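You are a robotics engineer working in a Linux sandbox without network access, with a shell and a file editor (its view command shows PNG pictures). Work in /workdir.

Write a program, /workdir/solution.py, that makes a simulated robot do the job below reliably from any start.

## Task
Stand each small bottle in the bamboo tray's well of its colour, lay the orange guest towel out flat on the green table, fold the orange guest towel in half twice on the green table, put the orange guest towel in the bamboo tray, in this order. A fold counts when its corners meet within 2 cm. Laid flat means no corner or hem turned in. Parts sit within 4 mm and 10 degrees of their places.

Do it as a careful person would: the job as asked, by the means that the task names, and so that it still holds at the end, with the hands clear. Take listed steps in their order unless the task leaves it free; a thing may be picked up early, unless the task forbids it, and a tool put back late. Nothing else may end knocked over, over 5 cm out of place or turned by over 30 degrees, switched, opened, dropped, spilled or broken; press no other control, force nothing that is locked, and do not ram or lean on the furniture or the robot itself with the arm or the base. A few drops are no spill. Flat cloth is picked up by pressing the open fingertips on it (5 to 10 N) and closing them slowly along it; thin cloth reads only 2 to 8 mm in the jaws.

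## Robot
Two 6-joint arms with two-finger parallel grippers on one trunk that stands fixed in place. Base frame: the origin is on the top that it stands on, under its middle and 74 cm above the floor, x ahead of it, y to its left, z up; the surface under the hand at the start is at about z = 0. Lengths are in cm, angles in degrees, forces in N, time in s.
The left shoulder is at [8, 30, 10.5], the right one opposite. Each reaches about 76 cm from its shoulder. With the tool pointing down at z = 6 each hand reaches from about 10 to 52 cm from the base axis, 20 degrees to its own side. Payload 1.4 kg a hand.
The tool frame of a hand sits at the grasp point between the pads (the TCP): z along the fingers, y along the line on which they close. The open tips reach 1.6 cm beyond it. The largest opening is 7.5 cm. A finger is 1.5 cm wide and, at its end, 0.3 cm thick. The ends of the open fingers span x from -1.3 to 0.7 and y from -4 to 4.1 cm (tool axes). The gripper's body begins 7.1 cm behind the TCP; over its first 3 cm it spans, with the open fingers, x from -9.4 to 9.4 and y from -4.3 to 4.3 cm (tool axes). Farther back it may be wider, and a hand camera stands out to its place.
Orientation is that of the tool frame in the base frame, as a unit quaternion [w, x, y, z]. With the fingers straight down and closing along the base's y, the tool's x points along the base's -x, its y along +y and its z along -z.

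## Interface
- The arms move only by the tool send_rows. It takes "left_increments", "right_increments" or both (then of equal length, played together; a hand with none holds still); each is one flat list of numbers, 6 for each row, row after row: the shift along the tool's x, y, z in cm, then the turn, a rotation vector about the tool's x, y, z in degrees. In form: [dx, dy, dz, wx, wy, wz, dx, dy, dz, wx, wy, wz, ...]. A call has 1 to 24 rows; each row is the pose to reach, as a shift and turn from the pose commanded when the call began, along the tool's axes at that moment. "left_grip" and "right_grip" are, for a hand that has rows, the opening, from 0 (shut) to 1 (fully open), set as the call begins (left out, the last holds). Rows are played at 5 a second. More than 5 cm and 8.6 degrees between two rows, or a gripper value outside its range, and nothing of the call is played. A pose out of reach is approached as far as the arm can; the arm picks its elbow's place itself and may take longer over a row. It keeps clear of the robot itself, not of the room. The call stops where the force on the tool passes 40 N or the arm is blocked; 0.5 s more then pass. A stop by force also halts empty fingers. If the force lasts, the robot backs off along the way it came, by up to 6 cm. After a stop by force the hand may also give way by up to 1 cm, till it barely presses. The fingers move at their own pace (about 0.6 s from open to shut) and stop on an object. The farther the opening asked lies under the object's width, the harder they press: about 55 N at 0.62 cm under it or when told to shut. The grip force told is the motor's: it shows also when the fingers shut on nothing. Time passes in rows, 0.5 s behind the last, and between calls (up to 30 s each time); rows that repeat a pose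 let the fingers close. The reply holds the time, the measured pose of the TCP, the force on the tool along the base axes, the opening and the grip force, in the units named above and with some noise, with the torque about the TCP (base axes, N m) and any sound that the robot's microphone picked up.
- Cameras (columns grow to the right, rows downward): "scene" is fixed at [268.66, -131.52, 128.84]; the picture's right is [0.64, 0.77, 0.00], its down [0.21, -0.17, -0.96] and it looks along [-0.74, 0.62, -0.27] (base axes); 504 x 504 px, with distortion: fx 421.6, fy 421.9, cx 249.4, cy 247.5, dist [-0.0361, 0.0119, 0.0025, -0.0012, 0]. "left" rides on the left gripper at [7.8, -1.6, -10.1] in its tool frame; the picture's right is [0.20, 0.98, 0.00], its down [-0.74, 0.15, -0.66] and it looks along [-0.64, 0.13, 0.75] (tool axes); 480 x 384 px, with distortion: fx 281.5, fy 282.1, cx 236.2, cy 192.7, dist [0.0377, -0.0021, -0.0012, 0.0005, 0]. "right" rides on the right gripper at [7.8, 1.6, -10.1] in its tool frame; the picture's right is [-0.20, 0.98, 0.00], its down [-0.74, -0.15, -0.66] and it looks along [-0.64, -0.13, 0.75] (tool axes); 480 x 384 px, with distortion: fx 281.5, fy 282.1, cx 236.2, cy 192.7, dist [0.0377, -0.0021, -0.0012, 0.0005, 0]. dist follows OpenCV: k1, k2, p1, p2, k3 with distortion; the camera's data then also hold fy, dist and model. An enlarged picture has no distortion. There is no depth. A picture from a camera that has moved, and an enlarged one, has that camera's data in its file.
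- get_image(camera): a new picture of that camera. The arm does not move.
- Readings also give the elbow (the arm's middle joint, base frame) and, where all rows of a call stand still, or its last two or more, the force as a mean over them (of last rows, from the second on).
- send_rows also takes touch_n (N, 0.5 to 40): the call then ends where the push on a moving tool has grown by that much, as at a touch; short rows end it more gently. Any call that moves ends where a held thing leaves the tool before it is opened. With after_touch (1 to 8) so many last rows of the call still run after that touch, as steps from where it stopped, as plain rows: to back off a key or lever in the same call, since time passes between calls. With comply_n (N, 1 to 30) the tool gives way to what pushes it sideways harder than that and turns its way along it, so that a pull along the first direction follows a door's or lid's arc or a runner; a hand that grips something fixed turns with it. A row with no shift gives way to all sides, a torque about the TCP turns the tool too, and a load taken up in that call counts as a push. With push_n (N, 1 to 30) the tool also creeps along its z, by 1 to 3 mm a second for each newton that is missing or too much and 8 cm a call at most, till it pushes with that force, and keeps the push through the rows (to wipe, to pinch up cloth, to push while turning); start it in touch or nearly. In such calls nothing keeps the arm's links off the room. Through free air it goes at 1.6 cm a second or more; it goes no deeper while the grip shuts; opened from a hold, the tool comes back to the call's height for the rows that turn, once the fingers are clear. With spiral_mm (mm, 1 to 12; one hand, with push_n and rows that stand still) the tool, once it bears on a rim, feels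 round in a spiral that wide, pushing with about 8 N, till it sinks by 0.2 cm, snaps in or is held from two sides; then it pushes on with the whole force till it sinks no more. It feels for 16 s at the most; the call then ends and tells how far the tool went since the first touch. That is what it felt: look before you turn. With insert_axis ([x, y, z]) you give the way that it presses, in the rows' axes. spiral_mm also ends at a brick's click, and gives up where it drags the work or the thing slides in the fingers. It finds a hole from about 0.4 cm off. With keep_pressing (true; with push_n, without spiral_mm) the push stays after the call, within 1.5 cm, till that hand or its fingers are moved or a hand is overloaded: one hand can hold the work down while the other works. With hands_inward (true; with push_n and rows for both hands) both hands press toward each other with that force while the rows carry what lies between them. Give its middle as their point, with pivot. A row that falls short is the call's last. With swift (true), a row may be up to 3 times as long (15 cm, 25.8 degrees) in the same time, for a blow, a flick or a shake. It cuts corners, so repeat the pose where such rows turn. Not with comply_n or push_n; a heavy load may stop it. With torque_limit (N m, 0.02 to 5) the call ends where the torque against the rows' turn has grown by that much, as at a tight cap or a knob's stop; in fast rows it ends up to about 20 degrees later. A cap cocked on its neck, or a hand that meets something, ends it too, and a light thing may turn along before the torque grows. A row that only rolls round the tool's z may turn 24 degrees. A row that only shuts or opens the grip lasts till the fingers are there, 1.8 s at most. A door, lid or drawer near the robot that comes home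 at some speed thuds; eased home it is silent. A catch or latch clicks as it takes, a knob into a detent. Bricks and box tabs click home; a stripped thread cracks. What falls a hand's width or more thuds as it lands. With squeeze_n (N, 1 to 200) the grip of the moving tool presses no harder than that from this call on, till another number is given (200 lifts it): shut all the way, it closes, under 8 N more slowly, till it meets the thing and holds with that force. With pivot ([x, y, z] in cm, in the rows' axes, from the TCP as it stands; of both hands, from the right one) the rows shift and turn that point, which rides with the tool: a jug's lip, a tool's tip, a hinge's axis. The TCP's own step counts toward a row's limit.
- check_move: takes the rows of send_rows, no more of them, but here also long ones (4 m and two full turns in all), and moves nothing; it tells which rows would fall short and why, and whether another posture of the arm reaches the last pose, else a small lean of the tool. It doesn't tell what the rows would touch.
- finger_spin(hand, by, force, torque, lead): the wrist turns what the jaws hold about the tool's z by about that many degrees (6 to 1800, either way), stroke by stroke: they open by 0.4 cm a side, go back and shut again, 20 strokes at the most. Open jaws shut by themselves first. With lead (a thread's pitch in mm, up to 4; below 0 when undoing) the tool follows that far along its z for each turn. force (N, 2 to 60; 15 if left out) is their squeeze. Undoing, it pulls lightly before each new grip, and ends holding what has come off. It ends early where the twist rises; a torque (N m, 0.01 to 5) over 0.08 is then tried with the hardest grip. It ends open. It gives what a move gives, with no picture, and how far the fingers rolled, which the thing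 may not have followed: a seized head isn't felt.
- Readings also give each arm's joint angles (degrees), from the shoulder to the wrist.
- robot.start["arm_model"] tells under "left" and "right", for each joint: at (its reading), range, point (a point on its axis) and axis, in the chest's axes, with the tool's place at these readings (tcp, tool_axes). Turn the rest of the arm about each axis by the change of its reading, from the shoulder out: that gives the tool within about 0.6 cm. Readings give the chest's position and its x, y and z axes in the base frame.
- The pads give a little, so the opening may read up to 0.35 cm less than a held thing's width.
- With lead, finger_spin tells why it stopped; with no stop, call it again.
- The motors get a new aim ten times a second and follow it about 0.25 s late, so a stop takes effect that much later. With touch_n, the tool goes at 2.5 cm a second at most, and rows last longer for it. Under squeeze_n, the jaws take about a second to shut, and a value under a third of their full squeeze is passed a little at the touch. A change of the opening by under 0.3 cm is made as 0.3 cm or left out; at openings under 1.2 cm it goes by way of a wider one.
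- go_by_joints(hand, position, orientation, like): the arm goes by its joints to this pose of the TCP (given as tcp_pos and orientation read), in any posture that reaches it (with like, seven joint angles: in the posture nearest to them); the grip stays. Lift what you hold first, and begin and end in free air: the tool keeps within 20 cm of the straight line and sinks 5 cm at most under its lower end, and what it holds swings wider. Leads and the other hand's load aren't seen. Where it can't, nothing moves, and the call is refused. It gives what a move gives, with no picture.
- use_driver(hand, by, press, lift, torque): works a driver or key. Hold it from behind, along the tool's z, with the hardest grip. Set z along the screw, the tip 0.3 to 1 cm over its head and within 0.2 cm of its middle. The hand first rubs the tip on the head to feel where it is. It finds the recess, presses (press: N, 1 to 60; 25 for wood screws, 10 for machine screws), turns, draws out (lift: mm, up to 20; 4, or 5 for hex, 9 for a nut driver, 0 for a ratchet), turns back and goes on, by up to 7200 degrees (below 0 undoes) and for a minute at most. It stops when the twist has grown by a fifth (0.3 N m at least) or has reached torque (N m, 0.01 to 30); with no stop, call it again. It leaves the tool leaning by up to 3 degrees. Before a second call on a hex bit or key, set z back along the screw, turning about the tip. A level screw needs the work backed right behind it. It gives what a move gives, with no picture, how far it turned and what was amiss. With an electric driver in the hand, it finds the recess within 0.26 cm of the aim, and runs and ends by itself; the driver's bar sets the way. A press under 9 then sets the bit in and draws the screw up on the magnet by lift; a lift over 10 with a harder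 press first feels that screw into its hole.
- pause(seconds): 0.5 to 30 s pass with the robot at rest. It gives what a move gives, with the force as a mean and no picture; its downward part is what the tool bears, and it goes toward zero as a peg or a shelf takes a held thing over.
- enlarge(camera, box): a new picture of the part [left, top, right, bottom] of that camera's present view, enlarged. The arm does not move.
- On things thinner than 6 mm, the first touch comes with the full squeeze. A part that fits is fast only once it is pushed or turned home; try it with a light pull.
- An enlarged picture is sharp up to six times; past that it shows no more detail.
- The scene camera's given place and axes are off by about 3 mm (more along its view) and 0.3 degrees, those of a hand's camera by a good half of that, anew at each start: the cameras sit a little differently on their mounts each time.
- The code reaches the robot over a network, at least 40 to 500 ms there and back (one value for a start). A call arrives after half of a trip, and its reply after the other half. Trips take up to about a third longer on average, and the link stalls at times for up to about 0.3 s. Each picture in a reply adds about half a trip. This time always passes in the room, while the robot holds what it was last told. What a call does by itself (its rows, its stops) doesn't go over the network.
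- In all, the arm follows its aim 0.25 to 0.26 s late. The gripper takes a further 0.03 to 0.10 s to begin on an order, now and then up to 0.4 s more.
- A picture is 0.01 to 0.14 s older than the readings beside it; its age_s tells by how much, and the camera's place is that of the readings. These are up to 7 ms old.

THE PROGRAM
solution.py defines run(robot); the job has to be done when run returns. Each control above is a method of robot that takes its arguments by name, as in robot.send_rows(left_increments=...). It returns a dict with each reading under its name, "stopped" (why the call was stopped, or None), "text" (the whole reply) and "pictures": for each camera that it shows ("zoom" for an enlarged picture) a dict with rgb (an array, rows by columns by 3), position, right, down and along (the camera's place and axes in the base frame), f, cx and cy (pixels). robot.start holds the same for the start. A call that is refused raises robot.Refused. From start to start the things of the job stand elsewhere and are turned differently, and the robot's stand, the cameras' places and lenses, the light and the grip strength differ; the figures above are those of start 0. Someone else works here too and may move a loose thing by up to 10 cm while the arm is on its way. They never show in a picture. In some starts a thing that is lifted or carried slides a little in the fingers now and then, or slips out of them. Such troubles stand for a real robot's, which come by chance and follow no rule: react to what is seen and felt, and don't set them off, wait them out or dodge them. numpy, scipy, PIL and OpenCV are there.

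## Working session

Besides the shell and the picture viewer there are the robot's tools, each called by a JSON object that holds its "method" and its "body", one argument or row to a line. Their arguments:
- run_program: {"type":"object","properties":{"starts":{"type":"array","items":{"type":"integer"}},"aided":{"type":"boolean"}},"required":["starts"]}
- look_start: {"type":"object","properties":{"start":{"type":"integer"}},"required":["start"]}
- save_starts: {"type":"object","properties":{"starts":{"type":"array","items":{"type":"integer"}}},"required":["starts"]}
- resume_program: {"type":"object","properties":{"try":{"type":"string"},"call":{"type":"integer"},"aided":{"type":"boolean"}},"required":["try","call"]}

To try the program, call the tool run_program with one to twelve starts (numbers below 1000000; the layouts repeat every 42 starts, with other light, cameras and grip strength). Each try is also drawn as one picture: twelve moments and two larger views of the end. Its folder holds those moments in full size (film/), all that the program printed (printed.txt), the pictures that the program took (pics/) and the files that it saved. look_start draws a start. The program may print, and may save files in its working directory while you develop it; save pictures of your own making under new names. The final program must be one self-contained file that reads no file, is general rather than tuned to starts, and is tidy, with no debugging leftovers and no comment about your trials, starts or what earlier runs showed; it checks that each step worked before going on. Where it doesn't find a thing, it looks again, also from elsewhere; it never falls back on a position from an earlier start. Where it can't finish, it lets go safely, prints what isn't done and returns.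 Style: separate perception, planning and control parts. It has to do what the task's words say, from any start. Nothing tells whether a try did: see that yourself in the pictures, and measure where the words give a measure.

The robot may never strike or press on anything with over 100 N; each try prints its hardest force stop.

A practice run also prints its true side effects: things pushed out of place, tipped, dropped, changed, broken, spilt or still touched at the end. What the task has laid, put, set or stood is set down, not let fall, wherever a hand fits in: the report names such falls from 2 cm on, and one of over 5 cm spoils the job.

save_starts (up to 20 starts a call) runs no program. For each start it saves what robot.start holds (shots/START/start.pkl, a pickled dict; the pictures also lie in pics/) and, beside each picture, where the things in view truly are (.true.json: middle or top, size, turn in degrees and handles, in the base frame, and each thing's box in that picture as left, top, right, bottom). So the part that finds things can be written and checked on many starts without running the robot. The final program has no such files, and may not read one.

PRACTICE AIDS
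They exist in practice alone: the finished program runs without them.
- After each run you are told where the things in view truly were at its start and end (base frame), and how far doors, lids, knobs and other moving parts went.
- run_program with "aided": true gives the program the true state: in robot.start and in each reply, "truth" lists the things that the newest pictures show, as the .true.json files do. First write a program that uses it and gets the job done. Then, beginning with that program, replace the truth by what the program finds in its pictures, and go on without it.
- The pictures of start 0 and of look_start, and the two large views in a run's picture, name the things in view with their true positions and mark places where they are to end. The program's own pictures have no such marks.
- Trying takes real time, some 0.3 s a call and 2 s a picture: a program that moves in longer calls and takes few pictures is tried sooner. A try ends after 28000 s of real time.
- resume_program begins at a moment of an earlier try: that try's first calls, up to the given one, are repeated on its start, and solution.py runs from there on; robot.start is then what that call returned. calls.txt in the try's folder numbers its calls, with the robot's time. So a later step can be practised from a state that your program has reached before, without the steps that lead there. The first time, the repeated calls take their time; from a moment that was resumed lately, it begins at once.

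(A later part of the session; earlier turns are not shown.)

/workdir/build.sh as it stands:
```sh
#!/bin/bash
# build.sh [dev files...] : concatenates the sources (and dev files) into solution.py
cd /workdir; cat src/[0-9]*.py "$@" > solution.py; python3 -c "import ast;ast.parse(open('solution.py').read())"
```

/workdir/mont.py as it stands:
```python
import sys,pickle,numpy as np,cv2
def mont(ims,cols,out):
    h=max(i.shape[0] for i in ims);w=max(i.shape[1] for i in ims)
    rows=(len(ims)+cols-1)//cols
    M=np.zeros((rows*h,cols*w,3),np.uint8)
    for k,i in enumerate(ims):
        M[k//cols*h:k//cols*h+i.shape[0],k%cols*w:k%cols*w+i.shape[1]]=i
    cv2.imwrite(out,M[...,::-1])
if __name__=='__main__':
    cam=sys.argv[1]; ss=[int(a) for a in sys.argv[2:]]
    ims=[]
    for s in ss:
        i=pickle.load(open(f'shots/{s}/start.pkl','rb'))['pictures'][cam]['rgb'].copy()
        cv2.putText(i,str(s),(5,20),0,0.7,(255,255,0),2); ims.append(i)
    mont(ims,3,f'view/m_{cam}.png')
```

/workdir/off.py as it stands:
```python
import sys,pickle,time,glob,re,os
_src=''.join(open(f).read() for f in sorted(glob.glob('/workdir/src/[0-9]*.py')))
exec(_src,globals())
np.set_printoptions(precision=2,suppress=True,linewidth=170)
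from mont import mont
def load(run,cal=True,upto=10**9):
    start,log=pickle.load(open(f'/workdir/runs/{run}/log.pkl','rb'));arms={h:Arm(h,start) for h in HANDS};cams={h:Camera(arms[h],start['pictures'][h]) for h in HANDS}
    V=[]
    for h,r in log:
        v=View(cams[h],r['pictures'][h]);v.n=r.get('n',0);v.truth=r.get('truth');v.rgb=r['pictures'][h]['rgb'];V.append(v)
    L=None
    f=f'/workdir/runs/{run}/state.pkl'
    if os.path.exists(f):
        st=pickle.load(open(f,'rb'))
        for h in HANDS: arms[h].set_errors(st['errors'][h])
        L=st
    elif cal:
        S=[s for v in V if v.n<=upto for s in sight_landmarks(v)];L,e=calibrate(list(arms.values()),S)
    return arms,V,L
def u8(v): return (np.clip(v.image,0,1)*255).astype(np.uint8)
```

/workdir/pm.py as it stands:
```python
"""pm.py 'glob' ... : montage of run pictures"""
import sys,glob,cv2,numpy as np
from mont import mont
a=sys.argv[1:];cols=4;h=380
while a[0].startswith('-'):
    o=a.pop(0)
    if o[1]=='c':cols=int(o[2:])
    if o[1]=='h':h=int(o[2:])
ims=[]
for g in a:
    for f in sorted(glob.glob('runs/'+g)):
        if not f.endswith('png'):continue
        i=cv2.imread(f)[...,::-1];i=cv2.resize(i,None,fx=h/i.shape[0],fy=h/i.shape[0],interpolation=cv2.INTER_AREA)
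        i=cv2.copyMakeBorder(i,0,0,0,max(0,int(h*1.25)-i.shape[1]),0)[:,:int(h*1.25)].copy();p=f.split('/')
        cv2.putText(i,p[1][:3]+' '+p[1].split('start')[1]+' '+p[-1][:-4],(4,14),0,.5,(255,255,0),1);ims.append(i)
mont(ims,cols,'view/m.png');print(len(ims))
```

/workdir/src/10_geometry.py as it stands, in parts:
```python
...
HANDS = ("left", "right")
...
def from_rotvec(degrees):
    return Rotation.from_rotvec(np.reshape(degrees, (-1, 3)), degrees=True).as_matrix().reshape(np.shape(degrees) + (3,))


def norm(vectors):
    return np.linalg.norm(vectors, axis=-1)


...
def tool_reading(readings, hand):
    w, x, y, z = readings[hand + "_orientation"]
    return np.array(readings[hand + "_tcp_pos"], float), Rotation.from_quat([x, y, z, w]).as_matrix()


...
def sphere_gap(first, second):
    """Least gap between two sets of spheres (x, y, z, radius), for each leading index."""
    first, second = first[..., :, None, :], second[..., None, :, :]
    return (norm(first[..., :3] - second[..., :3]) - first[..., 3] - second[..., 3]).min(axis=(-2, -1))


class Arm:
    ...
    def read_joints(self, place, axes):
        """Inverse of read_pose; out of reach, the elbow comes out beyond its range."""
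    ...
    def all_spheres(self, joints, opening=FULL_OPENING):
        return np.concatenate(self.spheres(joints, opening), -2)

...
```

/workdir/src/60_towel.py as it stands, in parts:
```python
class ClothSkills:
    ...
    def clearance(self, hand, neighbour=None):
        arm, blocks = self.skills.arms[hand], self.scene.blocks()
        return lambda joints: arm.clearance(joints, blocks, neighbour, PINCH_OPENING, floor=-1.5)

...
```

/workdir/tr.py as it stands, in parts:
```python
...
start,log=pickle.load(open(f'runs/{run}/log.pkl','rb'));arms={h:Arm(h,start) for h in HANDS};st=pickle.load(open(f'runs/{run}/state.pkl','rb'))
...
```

{"method": "run_program", "body": {
  "starts": [1,3,8,14,17,26,32,39],
  "aided": true
}}

```text
start 1: the program ran to its end; ended at 323 s after 179 calls; force stops 0; side effects: none; picture: runs/042_start1/film.png
truly, at the start (base frame, cm): bamboo tray middle [37.5, 28.3, 1.3], turned 102.0 degrees; small hand cream bottle middle [42.3, -31.2, 4.3], turned 75.0 degrees; small bath foam bottle middle [49.6, -39.6, 4.3], turned 75.0 degrees; small shower gel bottle middle [48.3, -32.8, 4.3], turned 75.0 degrees; small sun lotion bottle middle [37.7, -36.3, 4.3], turned 75.0 degrees; small pillow mist bottle middle [43.7, -38.0, 4.3], turned 75.0 degrees; orange guest towel middle [40.5, -7.4, 2.0], its own corners [[37.7, -16.3, 0.3], [45.3, -4.3, 0.3], [49.2, 0.9, 2.8], [32.4, -15.0, 0.3]], 27% lying open; green table top [28.0, -5.0, 0.0], turned 90.0 degrees; bamboo tray top [40.2, 28.8, 0.6], turned 102.0 degrees; small grey tray middle [44.5, -35.0, 0.7], turned 75.0 degrees
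truly, at the end (base frame, cm): bamboo tray middle [37.5, 28.3, 1.3], turned 102.0 degrees; small hand cream bottle middle [42.3, -31.2, 4.3], turned 75.0 degrees; small bath foam bottle middle [49.6, -39.6, 4.3], turned 75.0 degrees; small shower gel bottle middle [48.3, -32.8, 4.3], turned 75.0 degrees; small sun lotion bottle middle [37.7, -36.3, 4.3], turned 75.0 degrees; small pillow mist bottle middle [43.7, -38.0, 4.3], turned 75.0 degrees; orange guest towel middle [36.0, -1.9, 0.3], its own corners [[56.8, 12.8, 0.4], [13.8, 10.8, 0.3], [15.1, -16.3, 1.1], [58.4, -14.6, 0.3]], 100% lying open; green table top [28.0, -5.0, 0.0], turned 90.0 degrees; bamboo tray top [40.2, 28.8, 0.6], turned 102.0 degrees; small grey tray middle [44.5, -35.0, 0.7], turned 75.0 degrees
site [36. -3.] 0
n49 t84 open 0.27 area 322 size [11.7 23.5] rag 4.9 z [0.3 0.3 2.8 0.3] v2
  pick l c1 d11.5 r c0 d4.3 span 31.4 w [0.53, 0.35]  laid -90 [18.  9.] [-15.  11.] n93 t163 open 0.35 area 439 size [40.6  7.3] rag 5.7 z [0.3 0.7 3.5 0.4] v2
  pick l c0 d4.2 r c1 d1.9 span 31.6 w [0.66, 0.35]  laid -90 [18. 10.] [-16.  11.] n142 t253 open 0.57 area 776 size [10.4 46.9] rag 6.2 z [14.8  1.9  0.3  1.4] v4
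  pick l c1 d0.9 r c2 d2.1 span 23.8 w [0.24, 0.24]  laid 0 [-20.  12.] [-19. -12.] n179 t323 open 1.0 area 1224 size [43.5 27.4] rag 0.8 z [0.4 0.3 1.1 0.3] v3
FLAT

start 3: the program ran to its end; ended at 532 s after 283 calls; force stops 0; side effects: none; picture: runs/042_start3/film.png
truly, at the start (base frame, cm): bamboo tray middle [42.1, 35.1, 1.3], turned 85.0 degrees; small hand cream bottle middle [33.5, -27.5, 4.3], turned 100.0 degrees; small bath foam bottle middle [43.7, -32.1, 4.3], turned 100.0 degrees; small shower gel bottle middle [39.6, -26.5, 4.3], turned 100.0 degrees; small sun lotion bottle middle [31.5, -34.2, 4.3], turned 100.0 degrees; small pillow mist bottle middle [37.6, -33.1, 4.3], turned 100.0 degrees; orange guest towel middle [40.5, 2.6, 2.0], its own corners [[37.7, -6.3, 0.3], [45.3, 5.7, 0.3], [49.2, 10.9, 2.8], [32.4, -5.0, 0.3]], 27% lying open; bamboo tray top [44.8, 34.9, 0.6], turned 85.0 degrees; small grey tray middle [37.1, -30.1, 0.7], turned 100.0 degrees; rosehip tea tin middle [25.4, 36.0, -26.6], turned 90.0 degrees; sugar lumps carton middle [25.4, 43.9, -25.0], turned 90.0 degrees
truly, at the end (base frame, cm): bamboo tray middle [42.1, 35.1, 1.3], turned 85.0 degrees; small hand cream bottle middle [33.5, -27.5, 4.3], turned 100.0 degrees; small bath foam bottle middle [43.7, -32.1, 4.3], turned 100.0 degrees; small shower gel bottle middle [39.6, -26.5, 4.3], turned 100.0 degrees; small sun lotion bottle middle [31.5, -34.2, 4.3], turned 100.0 degrees; small pillow mist bottle middle [37.6, -33.1, 4.3], turned 100.0 degrees; orange guest towel middle [36.3, 1.9, 0.5], its own corners [[14.8, 14.5, 0.4], [53.8, 18.1, 0.6], [59.9, -9.0, 0.3], [16.5, -12.7, 1.0]], 92% lying open; green table top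 [28.0, 5.0, 0.0], turned 90.0 degrees; bamboo tray top [44.8, 34.9, 0.6], turned 85.0 degrees; small grey tray middle [37.1, -30.1, 0.7], turned 100.0 degrees; sugar lumps carton middle [25.4, 43.9, -25.0], turned 90.0 degrees
site [37.   0.5] 0
n44 t68 open 0.27 area 315 size [13.3 21.8] rag 4.4 z [0.3 0.3 2.8 0.3] v2
  pick l c2 d5.6 r c3 d2.5 span 31.6 w [0.42, 0.24]Trying again: a hand with the towel was stopped on its way.
  laid 0 [-9. 10.] [-10. -10.] n93 t166 open 0.35 area 416 size [17.9 23.3] rag 7.3 z [0.3 0.3 1.6 0.9] v3
  pick l c2 d1.2 r c1 d12.9 Trying again: the pinch did not take the towel.
  laid 0 [-16.   5.] [ 4. -5.] n114 t204 open 0.35 area 416 size [18.1 23.7] rag 7.7 z [0.3 0.3 0.9 0.9] v2
  pick l c1 d1.5 r c3 d12.4 span 31.6 w [0.3, 0.3]Trying again: a hand with the towel was stopped on its way.
  laid 0 [-10.  10.] [-10. -10.] n159 t291 open 0.36 area 436 size [17.9 27.1] rag 5.8 z [1.  3.2 0.6 0.3] v2
  pick l c1 d1.4 r c3 d11.3 span 31.0 w [0.27, 0.33]Trying again: a hand with the towel was stopped on its way.
  laid 0 [-10.  10.] [-10. -10.] n204 t383 open 0.29 area 351 size [18.7 18.5] rag 6.9 z [0.3 1.4 0.8 1.6] v2
  pick l c1 d1.6 r c2 d3.2 span 27.3 w [0.24, 0.27]  laid 0 [-16.  13.] [-16. -13.] n243 t455 open 0.53 area 647 size [19.9 29.5] rag 4.4 z [0.3 0.6 0.3 0.3] v2
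  pick l c0 d1.6 r c3 d1.3 span 25.2 w [0.27, 0.24]  laid 0 [-20.  13.] [-19. -12.] n283 t532 open 0.92 area 1104 size [41.6 27.2] rag 4.5 z [0.4 0.6 0.3 1. ] v3
FAILED 283 Setback('the towel does not come to lie flat') ['run:2228', 'spread:2001']

start 8: the program ran to its end; ended at 414 s after 180 calls; force stops 0; side effects: none; picture: runs/042_start8/film.png
truly, at the start (base frame, cm): bamboo tray middle [33.5, 27.9, 1.3], turned 91.0 degrees; small hand cream bottle middle [39.2, -31.8, 4.3], turned 106.0 degrees; small bath foam bottle middle [49.9, -35.2, 4.3], turned 106.0 degrees; small shower gel bottle middle [45.2, -30.1, 4.3], turned 106.0 degrees; small sun lotion bottle middle [38.0, -38.6, 4.3], turned 106.0 degrees; small pillow mist bottle middle [43.9, -36.9, 4.3], turned 106.0 degrees; orange guest towel middle [40.5, -7.4, 2.0], its own corners [[37.7, -16.3, 0.3], [45.3, -4.3, 0.3], [49.2, 0.9, 2.8], [32.4, -15.0, 0.3]], 27% lying open; green table top [28.0, -5.0, 0.0], turned 90.0 degrees; bamboo tray top [36.2, 27.9, 0.6], turned 91.0 degrees; small grey tray middle [43.1, -33.9, 0.7], turned 106.0 degrees
truly, at the end (base frame, cm): bamboo tray middle [33.5, 27.9, 1.3], turned 91.0 degrees; small hand cream bottle middle [39.2, -31.8, 4.3], turned 106.0 degrees; small bath foam bottle middle [49.9, -35.2, 4.3], turned 106.0 degrees; small shower gel bottle middle [45.2, -30.1, 4.3], turned 106.0 degrees; small sun lotion bottle middle [38.0, -38.6, 4.3], turned 106.0 degrees; small pillow mist bottle middle [43.9, -36.9, 4.3], turned 106.0 degrees; orange guest towel middle [36.4, -2.7, 0.3], its own corners [[56.9, -17.6, 0.8], [14.8, -14.9, 1.7], [15.3, 11.9, 0.5], [58.6, 9.7, 1.2]], 100% lying open; green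 table top [28.0, -5.0, 0.0], turned 90.0 degrees; bamboo tray top [36.2, 27.9, 0.6], turned 91.0 degrees; small grey tray middle [43.1, -33.9, 0.7], turned 106.0 degrees
site [36.5 -1.5] 0
n46 t102 open 0.27 area 316 size [12.1 22.7] rag 3.5 z [0.3 0.3 2.8 0.3] v2
  pick l c2 d5.8 r c3 d1.4 span 31.5 w [0.42, 0.39]  laid -90 [18. 10.] [-15.  11.] n90 t198 open 0.73 area 912 size [39.4 21.7] rag 2.9 z [0.3 0.3 1.2 2.9] v2
  pick l c2 d5.1 r c1 d0.2 Trying again: the pinch did not take the towel.
  laid 0 [19. 12.] [22. -6.] n111 t248 open 0.81 area 990 size [42.3 21.9] rag 2.7 z [0.3 0.3 1.1 0.3] v2
  pick l c3 d1.8 r c0 d0.6 span 22.2 w [0.36, 0.27]  laid 0 [-15.  11.] [-14. -11.] n143 t326 open 0.69 area 840 size [28.9 27.5] rag 1.9 z [2.  0.3 0.3 0.3] v2
  pick l c2 d1.5 r c1 d1.3 span 25.5 w [0.24, 0.27]  laid 0 [-20.  12.] [-20. -13.] n180 t414 open 1.0 area 1216 size [43.5 27.7] rag 0.7 z [0.8 1.7 0.5 1.2] v2
FLAT

start 14: the program ran to its end; ended at 259 s after 135 calls; force stops 0; side effects: none; picture: runs/042_start14/film.png
truly, at the start (base frame, cm): bamboo tray middle [41.9, 22.9, 1.3], turned 91.0 degrees; small hand cream bottle middle [38.6, -32.3, 4.3], turned 72.0 degrees; small bath foam bottle middle [45.5, -41.1, 4.3], turned 72.0 degrees; small shower gel bottle middle [44.5, -34.2, 4.3], turned 72.0 degrees; small sun lotion bottle middle [33.7, -37.2, 4.3], turned 72.0 degrees; small pillow mist bottle middle [39.6, -39.1, 4.3], turned 72.0 degrees; orange guest towel middle [40.5, -7.4, 2.0], its own corners [[37.7, -16.3, 0.3], [45.3, -4.3, 0.3], [49.2, 0.9, 2.8], [32.4, -15.0, 0.3]], 27% lying open; green table top [28.0, -5.0, 0.0], turned 90.0 degrees; bamboo tray top [44.6, 23.0, 0.6], turned 91.0 degrees; small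 grey tray middle [40.6, -36.2, 0.7], turned 72.0 degrees
truly, at the end (base frame, cm): bamboo tray middle [41.9, 22.9, 1.3], turned 91.0 degrees; small hand cream bottle middle [38.6, -32.3, 4.3], turned 72.0 degrees; small bath foam bottle middle [45.5, -41.1, 4.3], turned 72.0 degrees; small shower gel bottle middle [44.5, -34.2, 4.3], turned 72.0 degrees; small sun lotion bottle middle [33.7, -37.2, 4.3], turned 72.0 degrees; small pillow mist bottle middle [39.6, -39.1, 4.3], turned 72.0 degrees; orange guest towel middle [34.9, -7.9, 0.3], its own corners [[54.3, -24.6, 0.3], [11.6, -18.2, 1.5], [15.4, 8.4, 0.3], [58.1, 2.7, 1.4]], 100% lying open; green table top [28.0, -5.0, 0.0], turned 90.0 degrees; bamboo tray top [44.6, 23.0, 0.6], turned 91.0 degrees; small grey tray middle [40.6, -36.2, 0.7], turned 72.0 degrees
site [36.  -5.5] -3
n44 t83 open 0.27 area 305 size [ 9.8 24.2] rag 5.2 z [0.3 0.3 2.8 0.3] v2
  pick l c2 d1.1 r c3 d1.4 span 31.5 w [0.35, 0.39]  laid -90 [17. 10.] [-15.  11.] n91 t173 open 0.85 area 1011 size [37.4 23.7] rag 5.5 z [0.3 0.3 1.2 2.2] v3
  pick l c2 d0.5 r c1 d1.1 span 26.4 w [0.23, 0.23]  laid 0 [-19.  13.] [-19. -13.] n135 t259 open 1.0 area 1220 size [43.6 27.6] rag 0.3 z [0.3 1.5 0.3 1.4] v3
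FLAT

start 17: the program ran to its end; ended at 359 s after 184 calls; force stops 0; side effects: none; picture: runs/042_start17/film.png
truly, at the start (base frame, cm): bamboo tray middle [39.7, 30.5, 1.3], turned 91.0 degrees; small hand cream bottle middle [39.3, -33.1, 4.3], turned 93.0 degrees; small bath foam bottle middle [48.9, -38.8, 4.3], turned 93.0 degrees; small shower gel bottle middle [45.5, -32.8, 4.3], turned 93.0 degrees; small sun lotion bottle middle [36.5, -39.5, 4.3], turned 93.0 degrees; small pillow mist bottle middle [42.7, -39.1, 4.3], turned 93.0 degrees; orange guest towel middle [40.5, -2.4, 2.0], its own corners [[37.7, -11.3, 0.3], [45.3, 0.7, 0.3], [49.2, 5.9, 2.8], [32.4, -10.0, 0.3]], 27% lying open; green table top [28.0, 0.0, 0.0], turned 90.0 degrees; bamboo tray top [42.4, 30.6, 0.6], turned 91.0 degrees; small grey tray middle [42.6, -36.0, 0.7], turned 93.0 degrees
truly, at the end (base frame, cm): bamboo tray middle [39.7, 30.5, 1.3], turned 91.0 degrees; small hand cream bottle middle [39.3, -33.1, 4.3], turned 93.0 degrees; small bath foam bottle middle [48.9, -38.8, 4.3], turned 93.0 degrees; small shower gel bottle middle [45.5, -32.8, 4.3], turned 93.0 degrees; small sun lotion bottle middle [36.5, -39.5, 4.3], turned 93.0 degrees; small pillow mist bottle middle [42.7, -39.1, 4.3], turned 93.0 degrees; orange guest towel middle [35.4, -0.5, 0.3], its own corners [[13.4, -13.7, 0.5], [57.0, -14.3, 0.3], [57.1, 13.4, 0.3], [13.4, 13.2, 0.3]], 100% lying open; green table top [28.0, 0.0, 0.0], turned 90.0 degrees; bamboo tray top [42.4, 30.6, 0.6], turned 91.0 degrees; small grey tray middle [42.6, -36.0, 0.7], turned 93.0 degrees
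site [35.  0.] 0
n47 t98 open 0.27 area 316 size [13.  22.2] rag 4.4 z [0.3 0.3 2.8 0.3] v2
  pick l c2 d5.8 r c0 d2.6 span 31.5 w [0.42, 0.35]  laid -90 [18. 10.] [-15.  11.] n91 t177 open 0.59 area 714 size [38.7 17.1] rag 4.7 z [0.3 0.3 0.9 1.7] v2
  pick l c2 d6.0 r c1 d0.8 span 18.9 w [0.4, 0.24]  laid 0 [-14.   9.] [-14. -10.] n123 t246 open 0.65 area 806 size [31. 23.] rag 4.1 z [0.5 0.9 1.1 1.4] v2
  pick l c3 d1.6 r c0 d1.3 STOPPED 132 stopped in row 4 (right hand): the held thing left the tool; the commanded pose is now the
Trying again: the pinch did not take the towel.
  laid 0 [ 9. 11.] [ 12. -12.] n144 t286 open 0.65 area 807 size [31.6 23.4] rag 2.2 z [0.5 0.9 1.2 2.2] v2
  pick l c3 d1.3 r c0 d1.5 span 25.5 w [0.24, 0.24]  laid 0 [-20.  13.] [-20. -12.] n184 t359 open 1.0 area 1232 size [43.9 27.2] rag 0.6 z [0.5 0.3 0.3 0.3] v3
FLAT

start 26: the program ran to its end; ended at 561 s after 298 calls; force stops 0; side effects: none; picture: runs/042_start26/film.png
truly, at the start (base frame, cm): bamboo tray middle [36.6, 25.8, 1.3], turned 94.0 degrees; small hand cream bottle middle [32.5, -37.8, 4.3], turned 89.0 degrees; small bath foam bottle middle [41.7, -44.1, 4.3], turned 89.0 degrees; small shower gel bottle middle [38.7, -37.8, 4.3], turned 89.0 degrees; small sun lotion bottle middle [29.3, -43.9, 4.3], turned 89.0 degrees; small pillow mist bottle middle [35.5, -44.0, 4.3], turned 89.0 degrees; orange guest towel middle [35.5, -12.4, 2.0], its own corners [[32.7, -21.3, 0.3], [40.3, -9.3, 0.3], [44.2, -4.1, 2.8], [27.4, -20.0, 0.3]], 27% lying open; green table top [23.0, -10.0, 0.0], turned 90.0 degrees; bamboo tray top [39.3, 26.0, 0.6], turned 94.0 degrees; small grey tray middle [35.5, -40.9, 0.7], turned 89.0 degrees
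truly, at the end (base frame, cm): bamboo tray middle [36.6, 25.8, 1.3], turned 94.0 degrees; small hand cream bottle middle [32.5, -37.8, 4.3], turned 89.0 degrees; small bath foam bottle middle [41.7, -44.1, 4.3], turned 89.0 degrees; small shower gel bottle middle [38.7, -37.8, 4.3], turned 89.0 degrees; small sun lotion bottle middle [29.3, -43.9, 4.3], turned 89.0 degrees; small pillow mist bottle middle [35.5, -44.0, 4.3], turned 89.0 degrees; orange guest towel middle [34.2, -1.2, 0.3], its own corners [[56.2, -15.0, 0.3], [12.6, -15.2, 0.9], [12.4, 12.3, 0.7], [55.7, 12.5, 0.9]], 100% lying open; green table top [23.0, -10.0, 0.0], turned 90.0 degrees; bamboo tray top [39.3, 26.0, 0.6], turned 94.0 degrees; small grey tray middle [35.5, -40.9, 0.7], turned 89.0 degrees
site [33.5 -1.5] 0
n47 t83 open 0.27 area 318 size [13.2 21.7] rag 4.6 z [0.3 0.3 2.8 0.3] v2
  pick l c2 d1.2 r c3 d1.3 span 31.5 w [0.25, 0.38]  laid -90 [18. 10.] [-15.  11.] n94 t166 open 0.88 area 1063 size [40.4 22.5] rag 5.8 z [0.3 0.3 0.9 0.3] v3
  pick l c2 d1.2 r c1 d0.7 span 25.5 w [0.25, 0.25]  laid 0 [-20.  13.] [-19. -12.] n135 t245 open 1.0 area 1202 size [43.3 27.8] rag 5.0 z [0.3 1.1 0.3 1.5] v3
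  pick l c2 d0.8 r c1 d0.6 span 26.7 w [0.23, 0.23]  laid 0 [-14.  13.] [-14. -13.] n173 t321 open 0.77 area 921 size [32.7 28.6] rag 1.5 z [0.3 0.8 0.6 1.5] v2
  pick l c3 d1.4 r c0 d1.3 span 26.1 w [0.25, 0.25]  laid 0 [-20.  13.] [-19. -13.] n218 t405 open 1.0 area 1208 size [43.7 27.5] rag 5.5 z [0.3 0.3 0.3 0.3] v4
  pick l c3 d0.7 r c0 d1.8 span 25.7 w [0.27, 0.25]  laid 0 [-15.  13.] [-14. -13.] n257 t482 open 0.66 area 794 size [28.3 27.1] rag 3.7 z [2.7 0.3 0.4 0.3] v3
  pick l c2 d1.6 r c1 d1.3 span 25.3 w [0.25, 0.25]  laid 0 [-20.  12.] [-20. -13.] n298 t561 open 1.0 area 1223 size [43.8 27.8] rag 0.8 z [0.3 0.9 0.7 0.9] v3
FAILED 298 Setback('the towel does not come to lie flat') ['run:2228', 'spread:2001']

start 32: the program ran to its end; ended at 505 s after 260 calls; force stops 0; side effects: none; picture: runs/042_start32/film.png
truly, at the start (base frame, cm): bamboo tray middle [28.9, 11.1, 1.3], turned 83.0 degrees; small hand cream bottle middle [41.3, -43.8, 4.3], turned 66.0 degrees; small bath foam bottle middle [47.2, -53.2, 4.3], turned 66.0 degrees; small shower gel bottle middle [46.9, -46.3, 4.3], turned 66.0 degrees; small sun lotion bottle middle [35.9, -48.1, 4.3], turned 66.0 degrees; small pillow mist bottle middle [41.5, -50.7, 4.3], turned 66.0 degrees; orange guest towel middle [40.5, -17.4, 2.0], its own corners [[37.7, -26.3, 0.3], [45.3, -14.3, 0.3], [49.2, -9.1, 2.8], [32.4, -25.0, 0.3]], 27% lying open; green table top [28.0, -15.0, 0.0], turned 90.0 degrees; bamboo tray top [31.6, 10.7, 0.6], turned 83.0 degrees; small grey tray middle [42.8, -47.9, 0.7], turned 66.0 degrees
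truly, at the end (base frame, cm): bamboo tray middle [28.9, 11.1, 1.3], turned 83.0 degrees; small hand cream bottle middle [41.3, -43.8, 4.3], turned 66.0 degrees; small bath foam bottle middle [47.2, -53.2, 4.3], turned 66.0 degrees; small shower gel bottle middle [46.9, -46.3, 4.3], turned 66.0 degrees; small sun lotion bottle middle [35.9, -48.1, 4.3], turned 66.0 degrees; small pillow mist bottle middle [41.5, -50.7, 4.3], turned 66.0 degrees; orange guest towel middle [31.4, -18.5, 0.5], its own corners [[49.8, -2.0, 0.3], [21.0, -6.4, 1.1], [22.7, -33.9, 0.8], [52.8, -29.3, 0.3]], 82% lying open; green table top [28.0, -15.0, 0.0], turned 90.0 degrees; bamboo tray top [31.6, 10.7, 0.6], turned 83.0 degrees; small grey tray middle [42.8, -47.9, 0.7], turned 66.0 degrees
site [ 38. -18.] 6
n43 t83 open 0.27 area 320 size [12.4 22.8] rag 4.5 z [0.3 0.3 2.8 0.3] v2
  pick l c2 d3.0 r c3 d1.0 span 31.5 w [0.24, 0.39]  laid 90 [-15. -11.] [ 17. -10.] n92 t184 open 0.79 area 979 size [41.1 22.5] rag 3.9 z [0.3 0.3 2.6 3.3] v3
  pick l c1 d1.4 r c2 d4.2 span 19.0 w [0.24, 0.41]  laid 0 [-16.  10.] [-16.  -9.] n125 t247 open 0.7 area 851 size [31.8 24.9] rag 3.8 z [0.3 0.7 1.  0.3] v3
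  pick l c0 d0.5 r c3 d1.5 span 24.3 w [0.25, 0.28]STOPPED 149 stopped in row 9 (left hand): the held thing left the tool; the commanded pose is now the 
Trying again: the towel has slipped from the fingers.
  laid 0 [-10.  10.] [-10. -10.] n162 t320 open 0.73 area 882 size [30.8 27.1] rag 1.4 z [0.9 0.3 0.3 3.9] v2
  pick l c0 d9.1 r c3 d4.3 Trying again: the pinch did not take the towel.
  laid 0 [-10.   9.] [ -8. -14.] n183 t359 open 0.73 area 881 size [30.5 27.4] rag 1.6 z [0.9 0.3 0.3 4. ] v2
  pick l c0 d8.8 r c3 d4.4 span 24.4 w [0.4, 0.28]  laid 0 [-16.  13.] [-16. -12.] n221 t432 open 0.53 area 641 size [22.2 28. ] rag 1.8 z [0.3 0.3 0.3 0.8] v3
  pick l c1 d5.8 r c2 d5.9 span 25.1 w [0.33, 0.39]  laid 0 [-20.  13.] [-20. -12.] n260 t505 open 0.82 area 1010 size [35.5 28.2] rag 1.5 z [0.3 1.1 0.8 0.3] v3
FAILED 260 Setback('the towel does not come to lie flat') ['run:2228', 'spread:2001']

start 39: the program ran to its end; ended at 523 s after 278 calls; force stops 0; side effects: none; picture: runs/042_start39/film.png
truly, at the start (base frame, cm): bamboo tray middle [24.2, 58.1, 1.3], turned 78.0 degrees; small hand cream bottle middle [28.0, -8.3, 4.3], turned 107.0 degrees; small bath foam bottle middle [38.7, -11.5, 4.3], turned 107.0 degrees; small shower gel bottle middle [33.9, -6.5, 4.3], turned 107.0 degrees; small sun lotion bottle middle [26.8, -15.1, 4.3], turned 107.0 degrees; small pillow mist bottle middle [32.7, -13.3, 4.3], turned 107.0 degrees; orange guest towel middle [35.5, 17.6, 2.0], its own corners [[32.7, 8.7, 0.3], [40.3, 20.7, 0.3], [44.2, 25.9, 2.8], [27.4, 10.0, 0.3]], 27% lying open; green table top [23.0, 20.0, 0.0], turned 90.0 degrees; bamboo tray top [26.8, 57.5, 0.6], turned 78.0 degrees; small grey tray middle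 [31.8, -10.3, 0.7], turned 107.0 degrees
truly, at the end (base frame, cm): bamboo tray middle [24.2, 58.1, 1.3], turned 78.0 degrees; small hand cream bottle middle [28.0, -8.3, 4.3], turned 107.0 degrees; small bath foam bottle middle [38.7, -11.5, 4.3], turned 107.0 degrees; small shower gel bottle middle [33.9, -6.5, 4.3], turned 107.0 degrees; small sun lotion bottle middle [26.8, -15.1, 4.3], turned 107.0 degrees; small pillow mist bottle middle [32.7, -13.3, 4.3], turned 107.0 degrees; orange guest towel middle [25.7, 11.9, 0.9], its own corners [[44.1, 5.6, 0.3], [21.6, -3.0, 3.6], [15.5, 22.7, 1.9], [31.8, 30.1, 0.9]], 53% lying open; green table top [23.0, 20.0, 0.0], turned 90.0 degrees; bamboo tray top [26.8, 57.5, 0.6], turned 78.0 degrees; small grey tray middle [31.8, -10.3, 0.7], turned 107.0 degrees
site [31. 13.] 21
n42 t69 open 0.27 area 307 size [12.  22.2] rag 3.8 z [0.3 0.3 2.8 0.3] v2
  pick l c2 d5.6 r c3 d6.1 span 30.4 w [0.46, 0.25]  laid -90 [17. 10.] [-15.  11.] n87 t155 open 0.65 area 765 size [40.6 18.8] rag 2.9 z [0.3 0.3 0.9 0.3] v3
  pick l c1 d1.6 r c3 d1.4 Trying again: the right arm was stopped on its way.
n105 t191 open 0.65 area 766 size [40.7 19.1] rag 3.3 z [0.3 0.3 0.9 0.3] v3
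  pick l c2 d6.4 r c3 d1.0 span 31.6 w [0.46, 0.24]  laid -90 [18. 10.] [-15.  10.] n152 t277 open 0.71 area 839 size [39.8 21.3] rag 4.6 z [1.6 0.3 0.9 1.1] v3
  pick l c2 d6.6 r c3 d0.7 span 31.7 w [0.4, 0.24]  laid -90 [18. 10.] [-15.  11.] n197 t359 open 0.66 area 772 size [38.6 19.5] rag 4.9 z [0.3 0.3 1.  0.3] v3
  pick l c3 d1.1 r c0 d1.2 span 23.9 w [0.26, 0.31]  laid 0 [-20.  12.] [-19. -11.] n234 t434 open 0.92 area 1096 size [40.1 26.7] rag 0.9 z [0.3 0.3 0.3 0.3] v3
  pick l c2 d2.2 r c1 d0.3 span 24.8 w [0.31, 0.23]Trying again: a hand with the towel was stopped on its way.
  laid 0 [-10.  13.] [-10. -12.] n278 t523 open 0.53 area 626 size [23. 27.] rag 1.7 z [0.3 3.6 1.9 0.9] v3
FAILED 278 Setback('the towel does not come to lie flat') ['run:2228', 'spread:2001']
```

```bash
cd /workdir; cat tr.py; cat > stops.py <<'E'
"""stops.py RUN: calls whose rows fell short"""
from off import *
for run in sys.argv[1:]:
    arms,V,L=load(run);T=pickle.load(open(f'runs/{run}/trace.pkl','rb'));prev=None
    for n,name,k,r in T:
        if name=='send_rows' and prev:
            for h in HANDS:
                if h+'_increments' in k:
                    p,R=tool_reading(prev,h);inc=np.reshape(k[h+'_increments'],(-1,6))[-1];goal=p+R@inc[:3];q,Q=tool_reading(r,h)
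                    if norm(goal-q)>3 and 'push_n' not in k:
                        J={x:arms[x].read_joints(*tool_reading(r,x)) for x in HANDS};S={x:arms[x].all_spheres(J[x],r[x+'_width']) for x in HANDS}
                        gj=arms[h].read_joints(goal,R@from_rotvec(inc[3:]))
                        print(run,n,h,'from',p.round(),'goal',goal.round(),'at',q.round(),'q',J[h].round(),'goalq',gj.round(),'gap',sphere_gap(S['left'],S['right']).round(1),'self',arms[h].clearance(J[h],floor=-2).round(1),'F',r[h+'_wrist_force'],r['stopped'])
        prev=r
E
python3 stops.py 042_start3 042_start39 042_start32; python3 pm.py -c5 -h400 '042_start26/pics/o_135.png' '042_start26/pics/o_218.png' '042_start1/pics/o_142.png' '042_start3/pics/o_283.png' '042_start32/pics/o_1[268]*.png' '042_start39/pics/o_087.png' '042_start39/pics/o_234.png' '042_start8/pics/o_090.png'
```

```text
from off import *
run=sys.argv[1];a,b=int(sys.argv[2]),int(sys.argv[3])
start,log=pickle.load(open(f'runs/{run}/log.pkl','rb'));arms={h:Arm(h,start) for h in HANDS};st=pickle.load(open(f'runs/{run}/state.pkl','rb'))
for h in HANDS:arms[h].set_errors(st['errors'][h])
for n,name,k,r in pickle.load(open(f'runs/{run}/trace.pkl','rb')):
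    if a<=n<=b:
        o={x:y for x,y in k.items() if 'incr' not in x}
        for h in HANDS:
            if h+'_increments' in k:
                q=arms[h].read_joints(*tool_reading(r,h));p,R=arms[h].pose(q)
                print(n,h[0],f"rows {len(k[h+'_increments'])//6}",'p',p.round(2),'q',q.round(0).astype(int),'F',np.round(r.get(h+'_mean force') or r[h+'_wrist_force'],1),'w',r[h+'_width'],{x.replace('left_','').replace('right_',''):np.round(y,2).tolist() for x,y in o.items()} or '',(r['stopped'] or '')[25:70])
042_start3 76 left from [ 53. -12.  27.] goal [54. 12.  3.] at [54.  2. 16.] q [-29.  44.  40.  58.  -5.  -4.] goalq [-21.  47.  62.  51.  -6. -19.] gap 3.9 self 3.7 F [2.7, -2.1, 0.4] None
042_start3 76 right from [ 21. -13.  30.] goal [21. 13.  3.] at [21.  2. 17.] q [65. 12. 81. 68. -1. -4.] goalq [ 65.  36.  80.  47.  10. -21.] gap 3.9 self 3.7 F [-0.6, -0.8, -0.4] None
042_start3 146 left from [ 53. -12.  28.] goal [54. 11.  3.] at [54.  4. 13.] q [ -33.   47.   40.   74.   -1. -112.] goalq [ -28.   47.   63.   63.    7. -112.] gap 2.3 self 3.7 F [-4.9, 2.2, -1.4] None
042_start3 146 right from [ 21. -13.  30.] goal [21. 13.  3.] at [21.  4. 14.] q [ 61.  10.  91.  61.  -1. -62.] goalq [ 64.  37.  77.  56.   3. -71.] gap 2.3 self 3.7 F [0.4, -1.4, 0.5] None
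042_start3 191 left from [ 53. -12.  27.] goal [53. 11.  3.] at [54.  6. 10.] q [ -31.   47.   48.   71.   -0. -112.] goalq [ -28.   48.   61.   65.    6. -111.] gap 2.5 self 3.7 F [-5.5, 2.6, -1.7] None
042_start3 191 right from [ 21. -13.  29.] goal [22. 13.  3.] at [21.  8. 10.] q [ 60.  20.  89.  56.   6. -61.] goalq [ 63.  38.  76.  56.   4. -65.] gap 2.5 self 3.7 F [-1.4, -2.5, -1.2] None
042_start39 89 right from [ 28. -40.  18.] goal [ 7. 14. 11.] at [20.  9. 18.] q [ 67.  33.  48.  85.   2. -31.] goalq [ 85.  45.  43.  86.  -2. -42.] gap 3.9 self 3.7 F [0.3, 0.6, -0.1] None
042_start39 91 left from [53. 17. 13.] goal [28. 40. 18.] at [48. 26. 16.] q [-3. 34. 51. 84.  1. 36.] goalq [25. -5. 95. 80.  0. -0.] gap 5.5 self 3.7 F [4.0, -0.7, 0.6] None
042_start39 139 left from [44. 29.  3.] goal [43. 30. 13.] at [43. 30.  9.] q [ 4. 23. 85. 63. -4. 17.] goalq [ 5. 23. 74. 74. -4. 17.] gap -0.5 self 3.7 F [0.1, -0.2, -1.0] None
042_start39 139 right from [13. 18.  3.] goal [12. 19. 14.] at [12. 19.  8.] q [ 76.  52.  40.  76.  12. -36.] goalq [ 75.  45.  41.  75.  13. -36.] gap -0.5 self 3.7 F [-2.1, -6.4, -1.8] None
042_start39 140 right from [12. 19.  8.] goal [12. 19. 14.] at [12. 19.  9.] q [ 76.  53.  39.  77.  12. -36.] goalq [ 75.  47.  38.  77.  13. -36.] gap -0.5 self 3.7 F [1.5, 5.1, 0.5] None
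042_start39 260 left from [20. 22. 29.] goal [10. 17.  2.] at [12. 17.  7.] q [-67. -23. 135.  65.  -4. -28.] goalq [-71.  -8. 137.  59.  -6. -23.] gap 4.0 self 1.4 F [1.6, -3.5, -0.4] None
042_start39 260 right from [31. -0. 28.] goal [20. -4.  3.] at [22. -4.  7.] q [ 59.  15. 100.  62.   2.   8.] goalq [ 60.  19. 105.  56.   4.   9.] gap 4.0 self 3.7 F [-0.5, 7.5, 0.7] None
042_start39 263 left from [17. 20.  4.] goal [15. 19. 13.] at [17. 20.  4.] q [-49. -15. 138.  59.  -1. -25.] goalq [-53. -19. 119.  81.  -2. -21.] gap 2.4 self 0.9 F [-0.6, 0.0, 0.2] None
042_start39 263 right from [26. -1.  4.] goal [25. -2. 13.] at [25. -2.  4.] q [54. 26. 91. 62.  7.  4.] goalq [54. 22. 76. 79.  6.  4.] gap 2.4 self 3.7 F [2.7, 3.0, 0.3] None
042_start32 79 left from [ 26. -30.  11.] goal [28. 40. 18.] at [30. 40. 16.] q [24. -0. 97. 75. -3. -0.] goalq [25. -5. 95. 80.  0. -0.] gap 35.8 self 3.7 F [2.1, 0.7, 0.9] None
042_start32 149 left from [38. -5. 25.] goal [18. -7.  3.] at [27. -6. 12.] q [-59.  38.  53.  81.   0.   3.] goalq [-71.  40.  73.  68.   0.  12.] gap 6.8 self 3.7 F [1.7, -1.7, 1.0] stopped in row 9 (left hand): the held thing left the tool; the commanded pose is now the measured one
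042_start32 149 right from [ 41. -30.  27.] goal [ 20. -33.   3.] at [ 30. -32.  13.] q [-14. -12. 115.  71.  -2. -75.] goalq [-28. -27. 147.  56.  -2. -63.] gap 6.8 self 3.7 F [-0.1, -0.4, 0.2] stopped in row 9 (left hand): the held thing left the tool; the commanded pose is now the measured one
10
```

View /workdir/view/m.png

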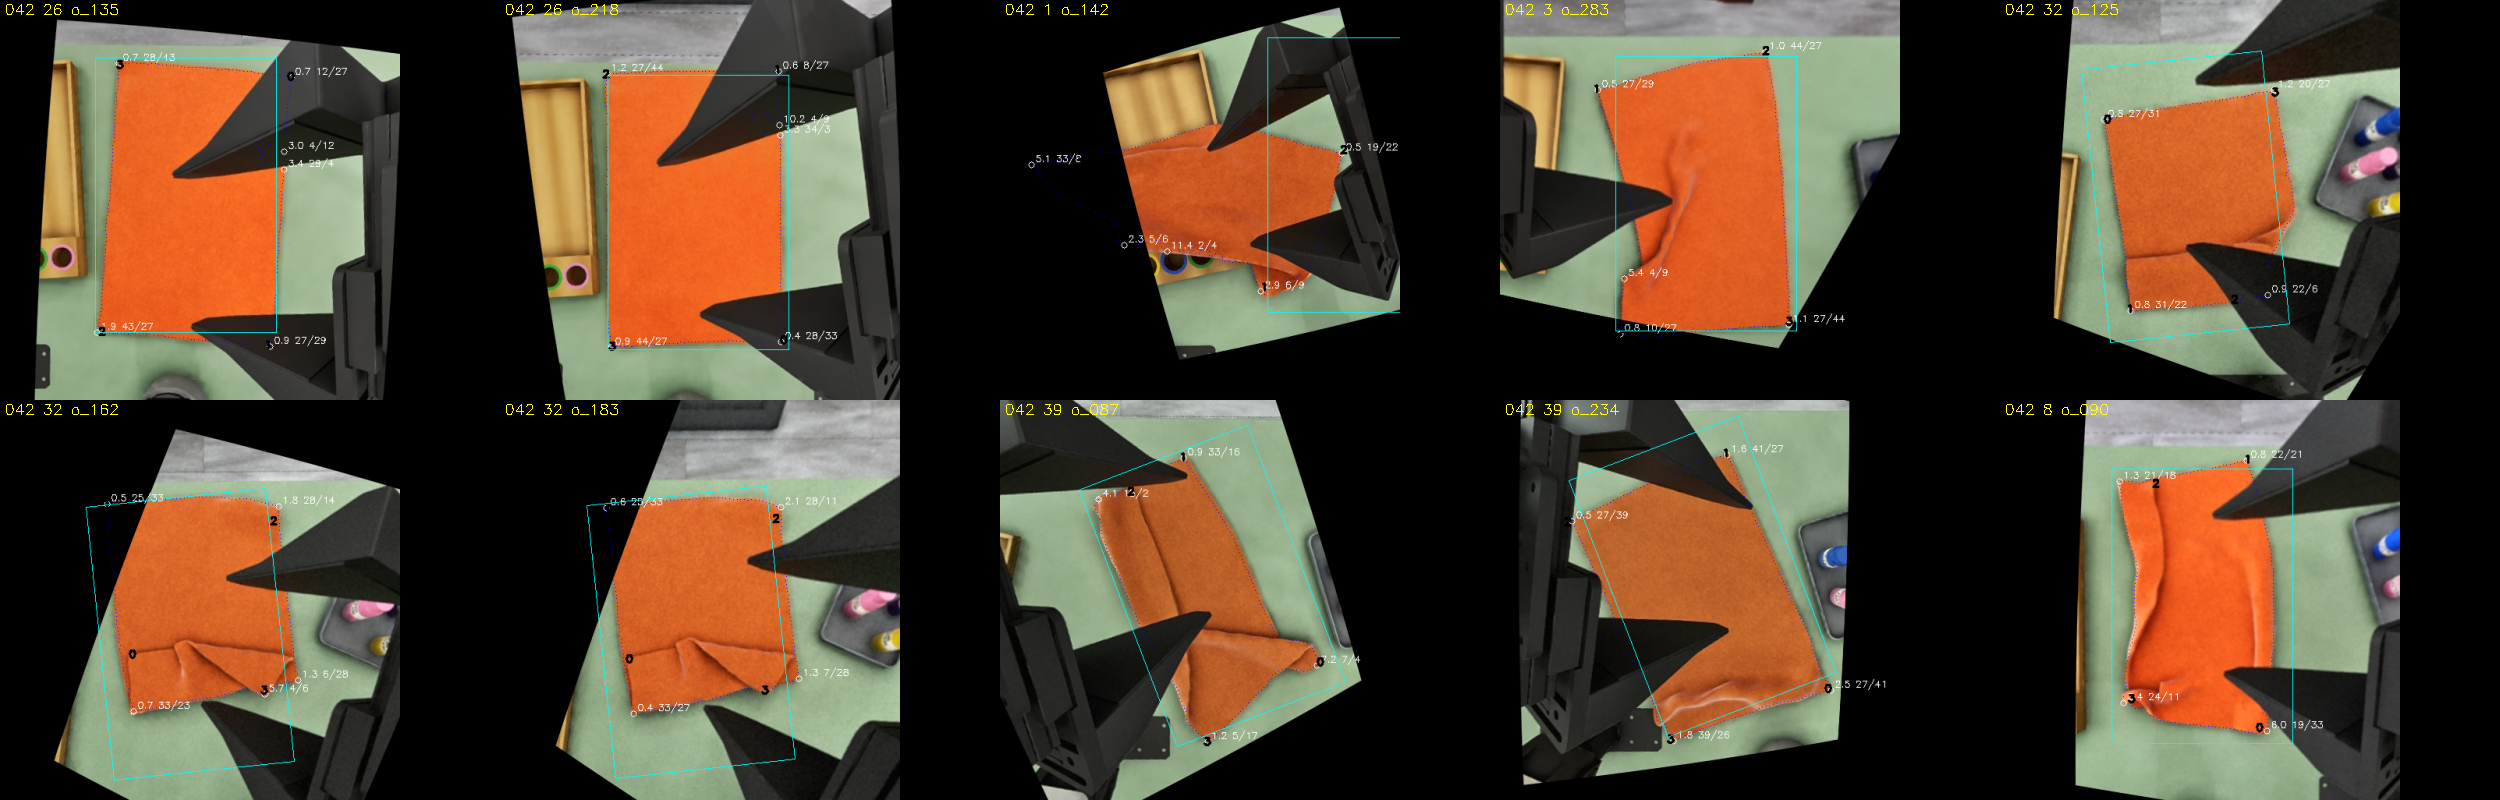

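```bash
cd /workdir; python3 tr.py 042_start1 118 130 | cut -c1-170; ls runs/042_start1/film runs/042_start1/pics | grep -v json | tr '\n' ' '; cat > exp/e19.py <<'E'
def run(robot):
    T=pickle.load(open('/workdir/runs/042_start3/trace.pkl','rb'));k=[t for t in T if t[0]==76][0][2]
    print(robot.start['left_tcp_pos'],len(k['left_increments'])//6)
    print(robot.check_move(**k)['text'][:1500]);print(robot.send_rows(**k)['text'][:900])
E
./build.sh exp/common.py exp/e19.py; sed -n 73,79p runs/042_start3/calls.txt
```

```text
118 l rows 2 p [46.63 13.12 43.63] q [-31  11  43  60   9 -51] F [ 0.7 -1.1  1.1] w 0.66  
118 r rows 2 p [ 46.64 -19.04  43.85] q [  7  12  41  69   6 -71] F [-0.2  0.5 -1.1] w 0.35  
119 l rows 3 p [46.74 13.78 43.6 ] q [-30  11  43  60   9 -51] F [ 2.1 -0.4  2.1] w 0.66  
119 r rows 3 p [ 46.61 -19.71  43.65] q [  6  11  43  69   6 -71] F [1.3 0.8 1.2] w 0.35  
120 l rows 2 p [46.74 13.79 43.6 ] q [-30  11  43  60   9 -51] F [ 1.  -1.   1.2] w 0.66  
120 r rows 2 p [ 46.61 -19.71  43.64] q [  6  11  43  69   6 -71] F [1.2 0.6 1.3] w 0.35  
122 l rows 14 p [49.68 -0.79 36.08] q [-42  25  41  58   7 -95] F [-1.8  3.1 -2.9] w 0.62  
122 r rows 14 p [ 33.73 -18.36  36.43] q [  11  -13   76   81    6 -105] F [ 0.5 -0.3  1. ] w 0.35  
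123 l rows 14 p [ 51.53 -15.93  27.57] q [ -50   41   42   38    2 -111] F [-1.5  0.9 -1.7] w 0.64  
123 r rows 14 p [ 20.53 -17.4   28.25] q [  16  -42  110   80   13 -113] F [0.4 0.6 1.9] w 0.35  
124 l rows 4 p [ 51.53 -15.94  27.55] q [ -50   41   42   38    2 -111] F [-0.2  0.6 -0.2] w 0.64  
124 r rows 4 p [ 20.5  -17.41  28.25] q [  16  -42  110   80   13 -113] F [ 0.4 -0.1  0.5] w 0.35  
125 l rows 17 p [53.62  6.54  2.94] q [ -36   61   38   80   16 -113] F [0.1 0.8 0.8] w 0.59  
125 r rows 17 p [21.47  7.29  3.02] q [  47   42   84   75   36 -112] F [ 0.6 -2.7  6.1] w 0.35  
126 l rows 3 p [53.26  6.8   2.55] q [ -36   60   40   80   16 -112] F [ 2.6 -1.7  0.5] w 3.61 {'grip': 0.48} 
126 r rows 3 p [21.4   7.3   2.91] q [  47   42   84   75   35 -112] F [-0.  -1.7  4.3] w 3.54 {'grip': 0.48} 
127 l rows 7 p [53.4   8.34 13.18] q [ -34   50   35   86   17 -114] F [1.2 0.  0.9] w 3.61  
127 r rows 7 p [21.37  8.44 11.79] q [  48   34   75   85   36 -115] F [-0.1 -1.2 -5.9] w 3.54  
128 l rows 14 p [44.05 33.   18.09] q [ -5  22  67  82   8 -57] F [ 2.9 -1.1  1.2] w 7.5 {'grip': 1.0} 
129 l rows 14 p [27.8  39.84 18.41] q [25 -5 95 80  0  0] F [0.3 0.1 0.8] w 7.5 {'grip': 1.0} 
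130 r rows 10 p [39.69 -6.17 29.3 ] q [ 17  16  66  77  35 -96] F [-2.1  0.  -1.2] w 7.46 {'grip': 1.0} 
runs/042_start1/film: 00_0s.png 01_22s.png 02_46s.png 03_67s.png 04_91s.png 05_108s.png 06_132s.png 07_160s.png 08_190s.png 09_237s.png 10_282s.png 11_323s.png  runs/042_start1/pics: 000_left.png 000_right.png 000_scene.png 005_left.png 008_left.png 012_left.png 018_right.png 022_right.png 025_right.png 030_left.png 036_left.png 041_right.png 045_right.png 050_right.png 056_right.png 060_right.png 065_left.png 066_right.png 095_zoom.png 110_right.png 114_right.png 119_left.png 120_right.png 147_zoom.png 161_right.png 164_right.png 167_right.png 170_right.png 175_left.png 176_right.png 194_zoom.png 206_right.png 209_right.png 212_right.png o_049.png o_093.png o_142.png o_179.png 73 118.9 s send_rows
74 122.3 s send_rows
75 123.7 s send_rows
76 127.3 s send_rows
77 132.8 s send_rows
78 138.8 s send_rows
79 140.8 s send_rows
```

{"method": "resume_program", "body": {
  "try": "042_start3",
  "call": 75,
  "aided": true
}}

```text
start 3: the program ran to its end; ended at 126 s after 2 calls; force stops 0; side effects: guest towel is still touched; picture: runs/043_start3/film.png
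truly, at the start (base frame, cm): bamboo tray middle [42.1, 35.1, 1.3], turned 85.0 degrees; small hand cream bottle middle [33.5, -27.5, 4.3], turned 100.0 degrees; small bath foam bottle middle [43.7, -32.1, 4.3], turned 100.0 degrees; small shower gel bottle middle [39.6, -26.5, 4.3], turned 100.0 degrees; small sun lotion bottle middle [31.5, -34.2, 4.3], turned 100.0 degrees; small pillow mist bottle middle [37.6, -33.1, 4.3], turned 100.0 degrees; orange guest towel middle [40.5, 2.6, 2.0], its own corners [[37.7, -6.3, 0.3], [45.3, 5.7, 0.3], [49.2, 10.9, 2.8], [32.4, -5.0, 0.3]], 27% lying open; bamboo tray top [44.8, 34.9, 0.6], turned 85.0 degrees; small grey tray middle [37.1, -30.1, 0.7], turned 100.0 degrees; rosehip tea tin middle [25.4, 36.0, -26.6], turned 90.0 degrees; sugar lumps carton middle [25.4, 43.9, -25.0], turned 90.0 degrees
truly, at the end (base frame, cm): bamboo tray middle [42.1, 35.1, 1.3], turned 85.0 degrees; orange guest towel middle [36.9, 0.6, 5.1], its own corners [[16.1, -8.4, 0.7], [59.2, -5.1, 0.3], [56.1, -1.9, 15.1], [20.1, -1.9, 14.7]], 47% lying open; green table top [28.0, 5.0, 0.0], turned 90.0 degrees; bamboo tray top [44.8, 34.9, 0.6], turned 85.0 degrees; small grey tray middle [37.1, -30.1, 0.7], turned 100.0 degrees
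[52.93, -12.04, 27.37] 18
right hand would fall short: row 10, 11, 12, 13, 14, 15, 16, 17, 18 (row 10: the arm would meet the other arm; short by 0.7 cm and 1.0 degrees; another posture of the arm reaches the last pose)
clock: 126.4
left_tcp_pos: [53.65, 1.97, 15.84]
left_orientation: [0.303, 0.281, 0.904, -0.11]
left_wrist_force: [-4.6, 2.7, -2.7]
left_ft_torque: [-0.17, 0.05, 0.09]
left_width: 0.42
left_grip_force: 55.1
left_joint angles: [29.3, 43.8, 0.0, 41.5, 57.3, 85.1, -3.6]
left_elbow: [23.72, 20.1, 29.59]
right_tcp_pos: [20.95, 2.47, 16.96]
right_orientation: [0.141, -0.5, 0.85, 0.086]
right_wrist_force: [2.4, 2.8, 1.7]
right_ft_torque: [-0.11, -0.04, 0.11]
right_width: 0.24
right_grip_force: 55.1
right_joint angles: [65.3, 11.7, 0.0, 81.2, 68.2, 91.1, 4.2]
right_elbow: [9.09, -23.3, 36.42]
right hand out of reach, approached as far as the arm can: row 10 (row 10: the arm would meet the other arm; short by 0.6 cm and 1.0 degrees)
left joints allow a turn about the tool's z of: [0.0, -120.0]
right joints allow a turn about the tool's z of: [110.0, 0.0]
chest position: [0.01, 0.01, 10.5]
chest ax
```

```bash
cd /workdir; python3 pm.py -c3 -h420 '042_start1/pics/147_zoom.png' '042_start1/film/09*.png' '042_start1/pics/119_left.png' '042_start1/pics/16[147]_right.png'
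```

```text
6
```

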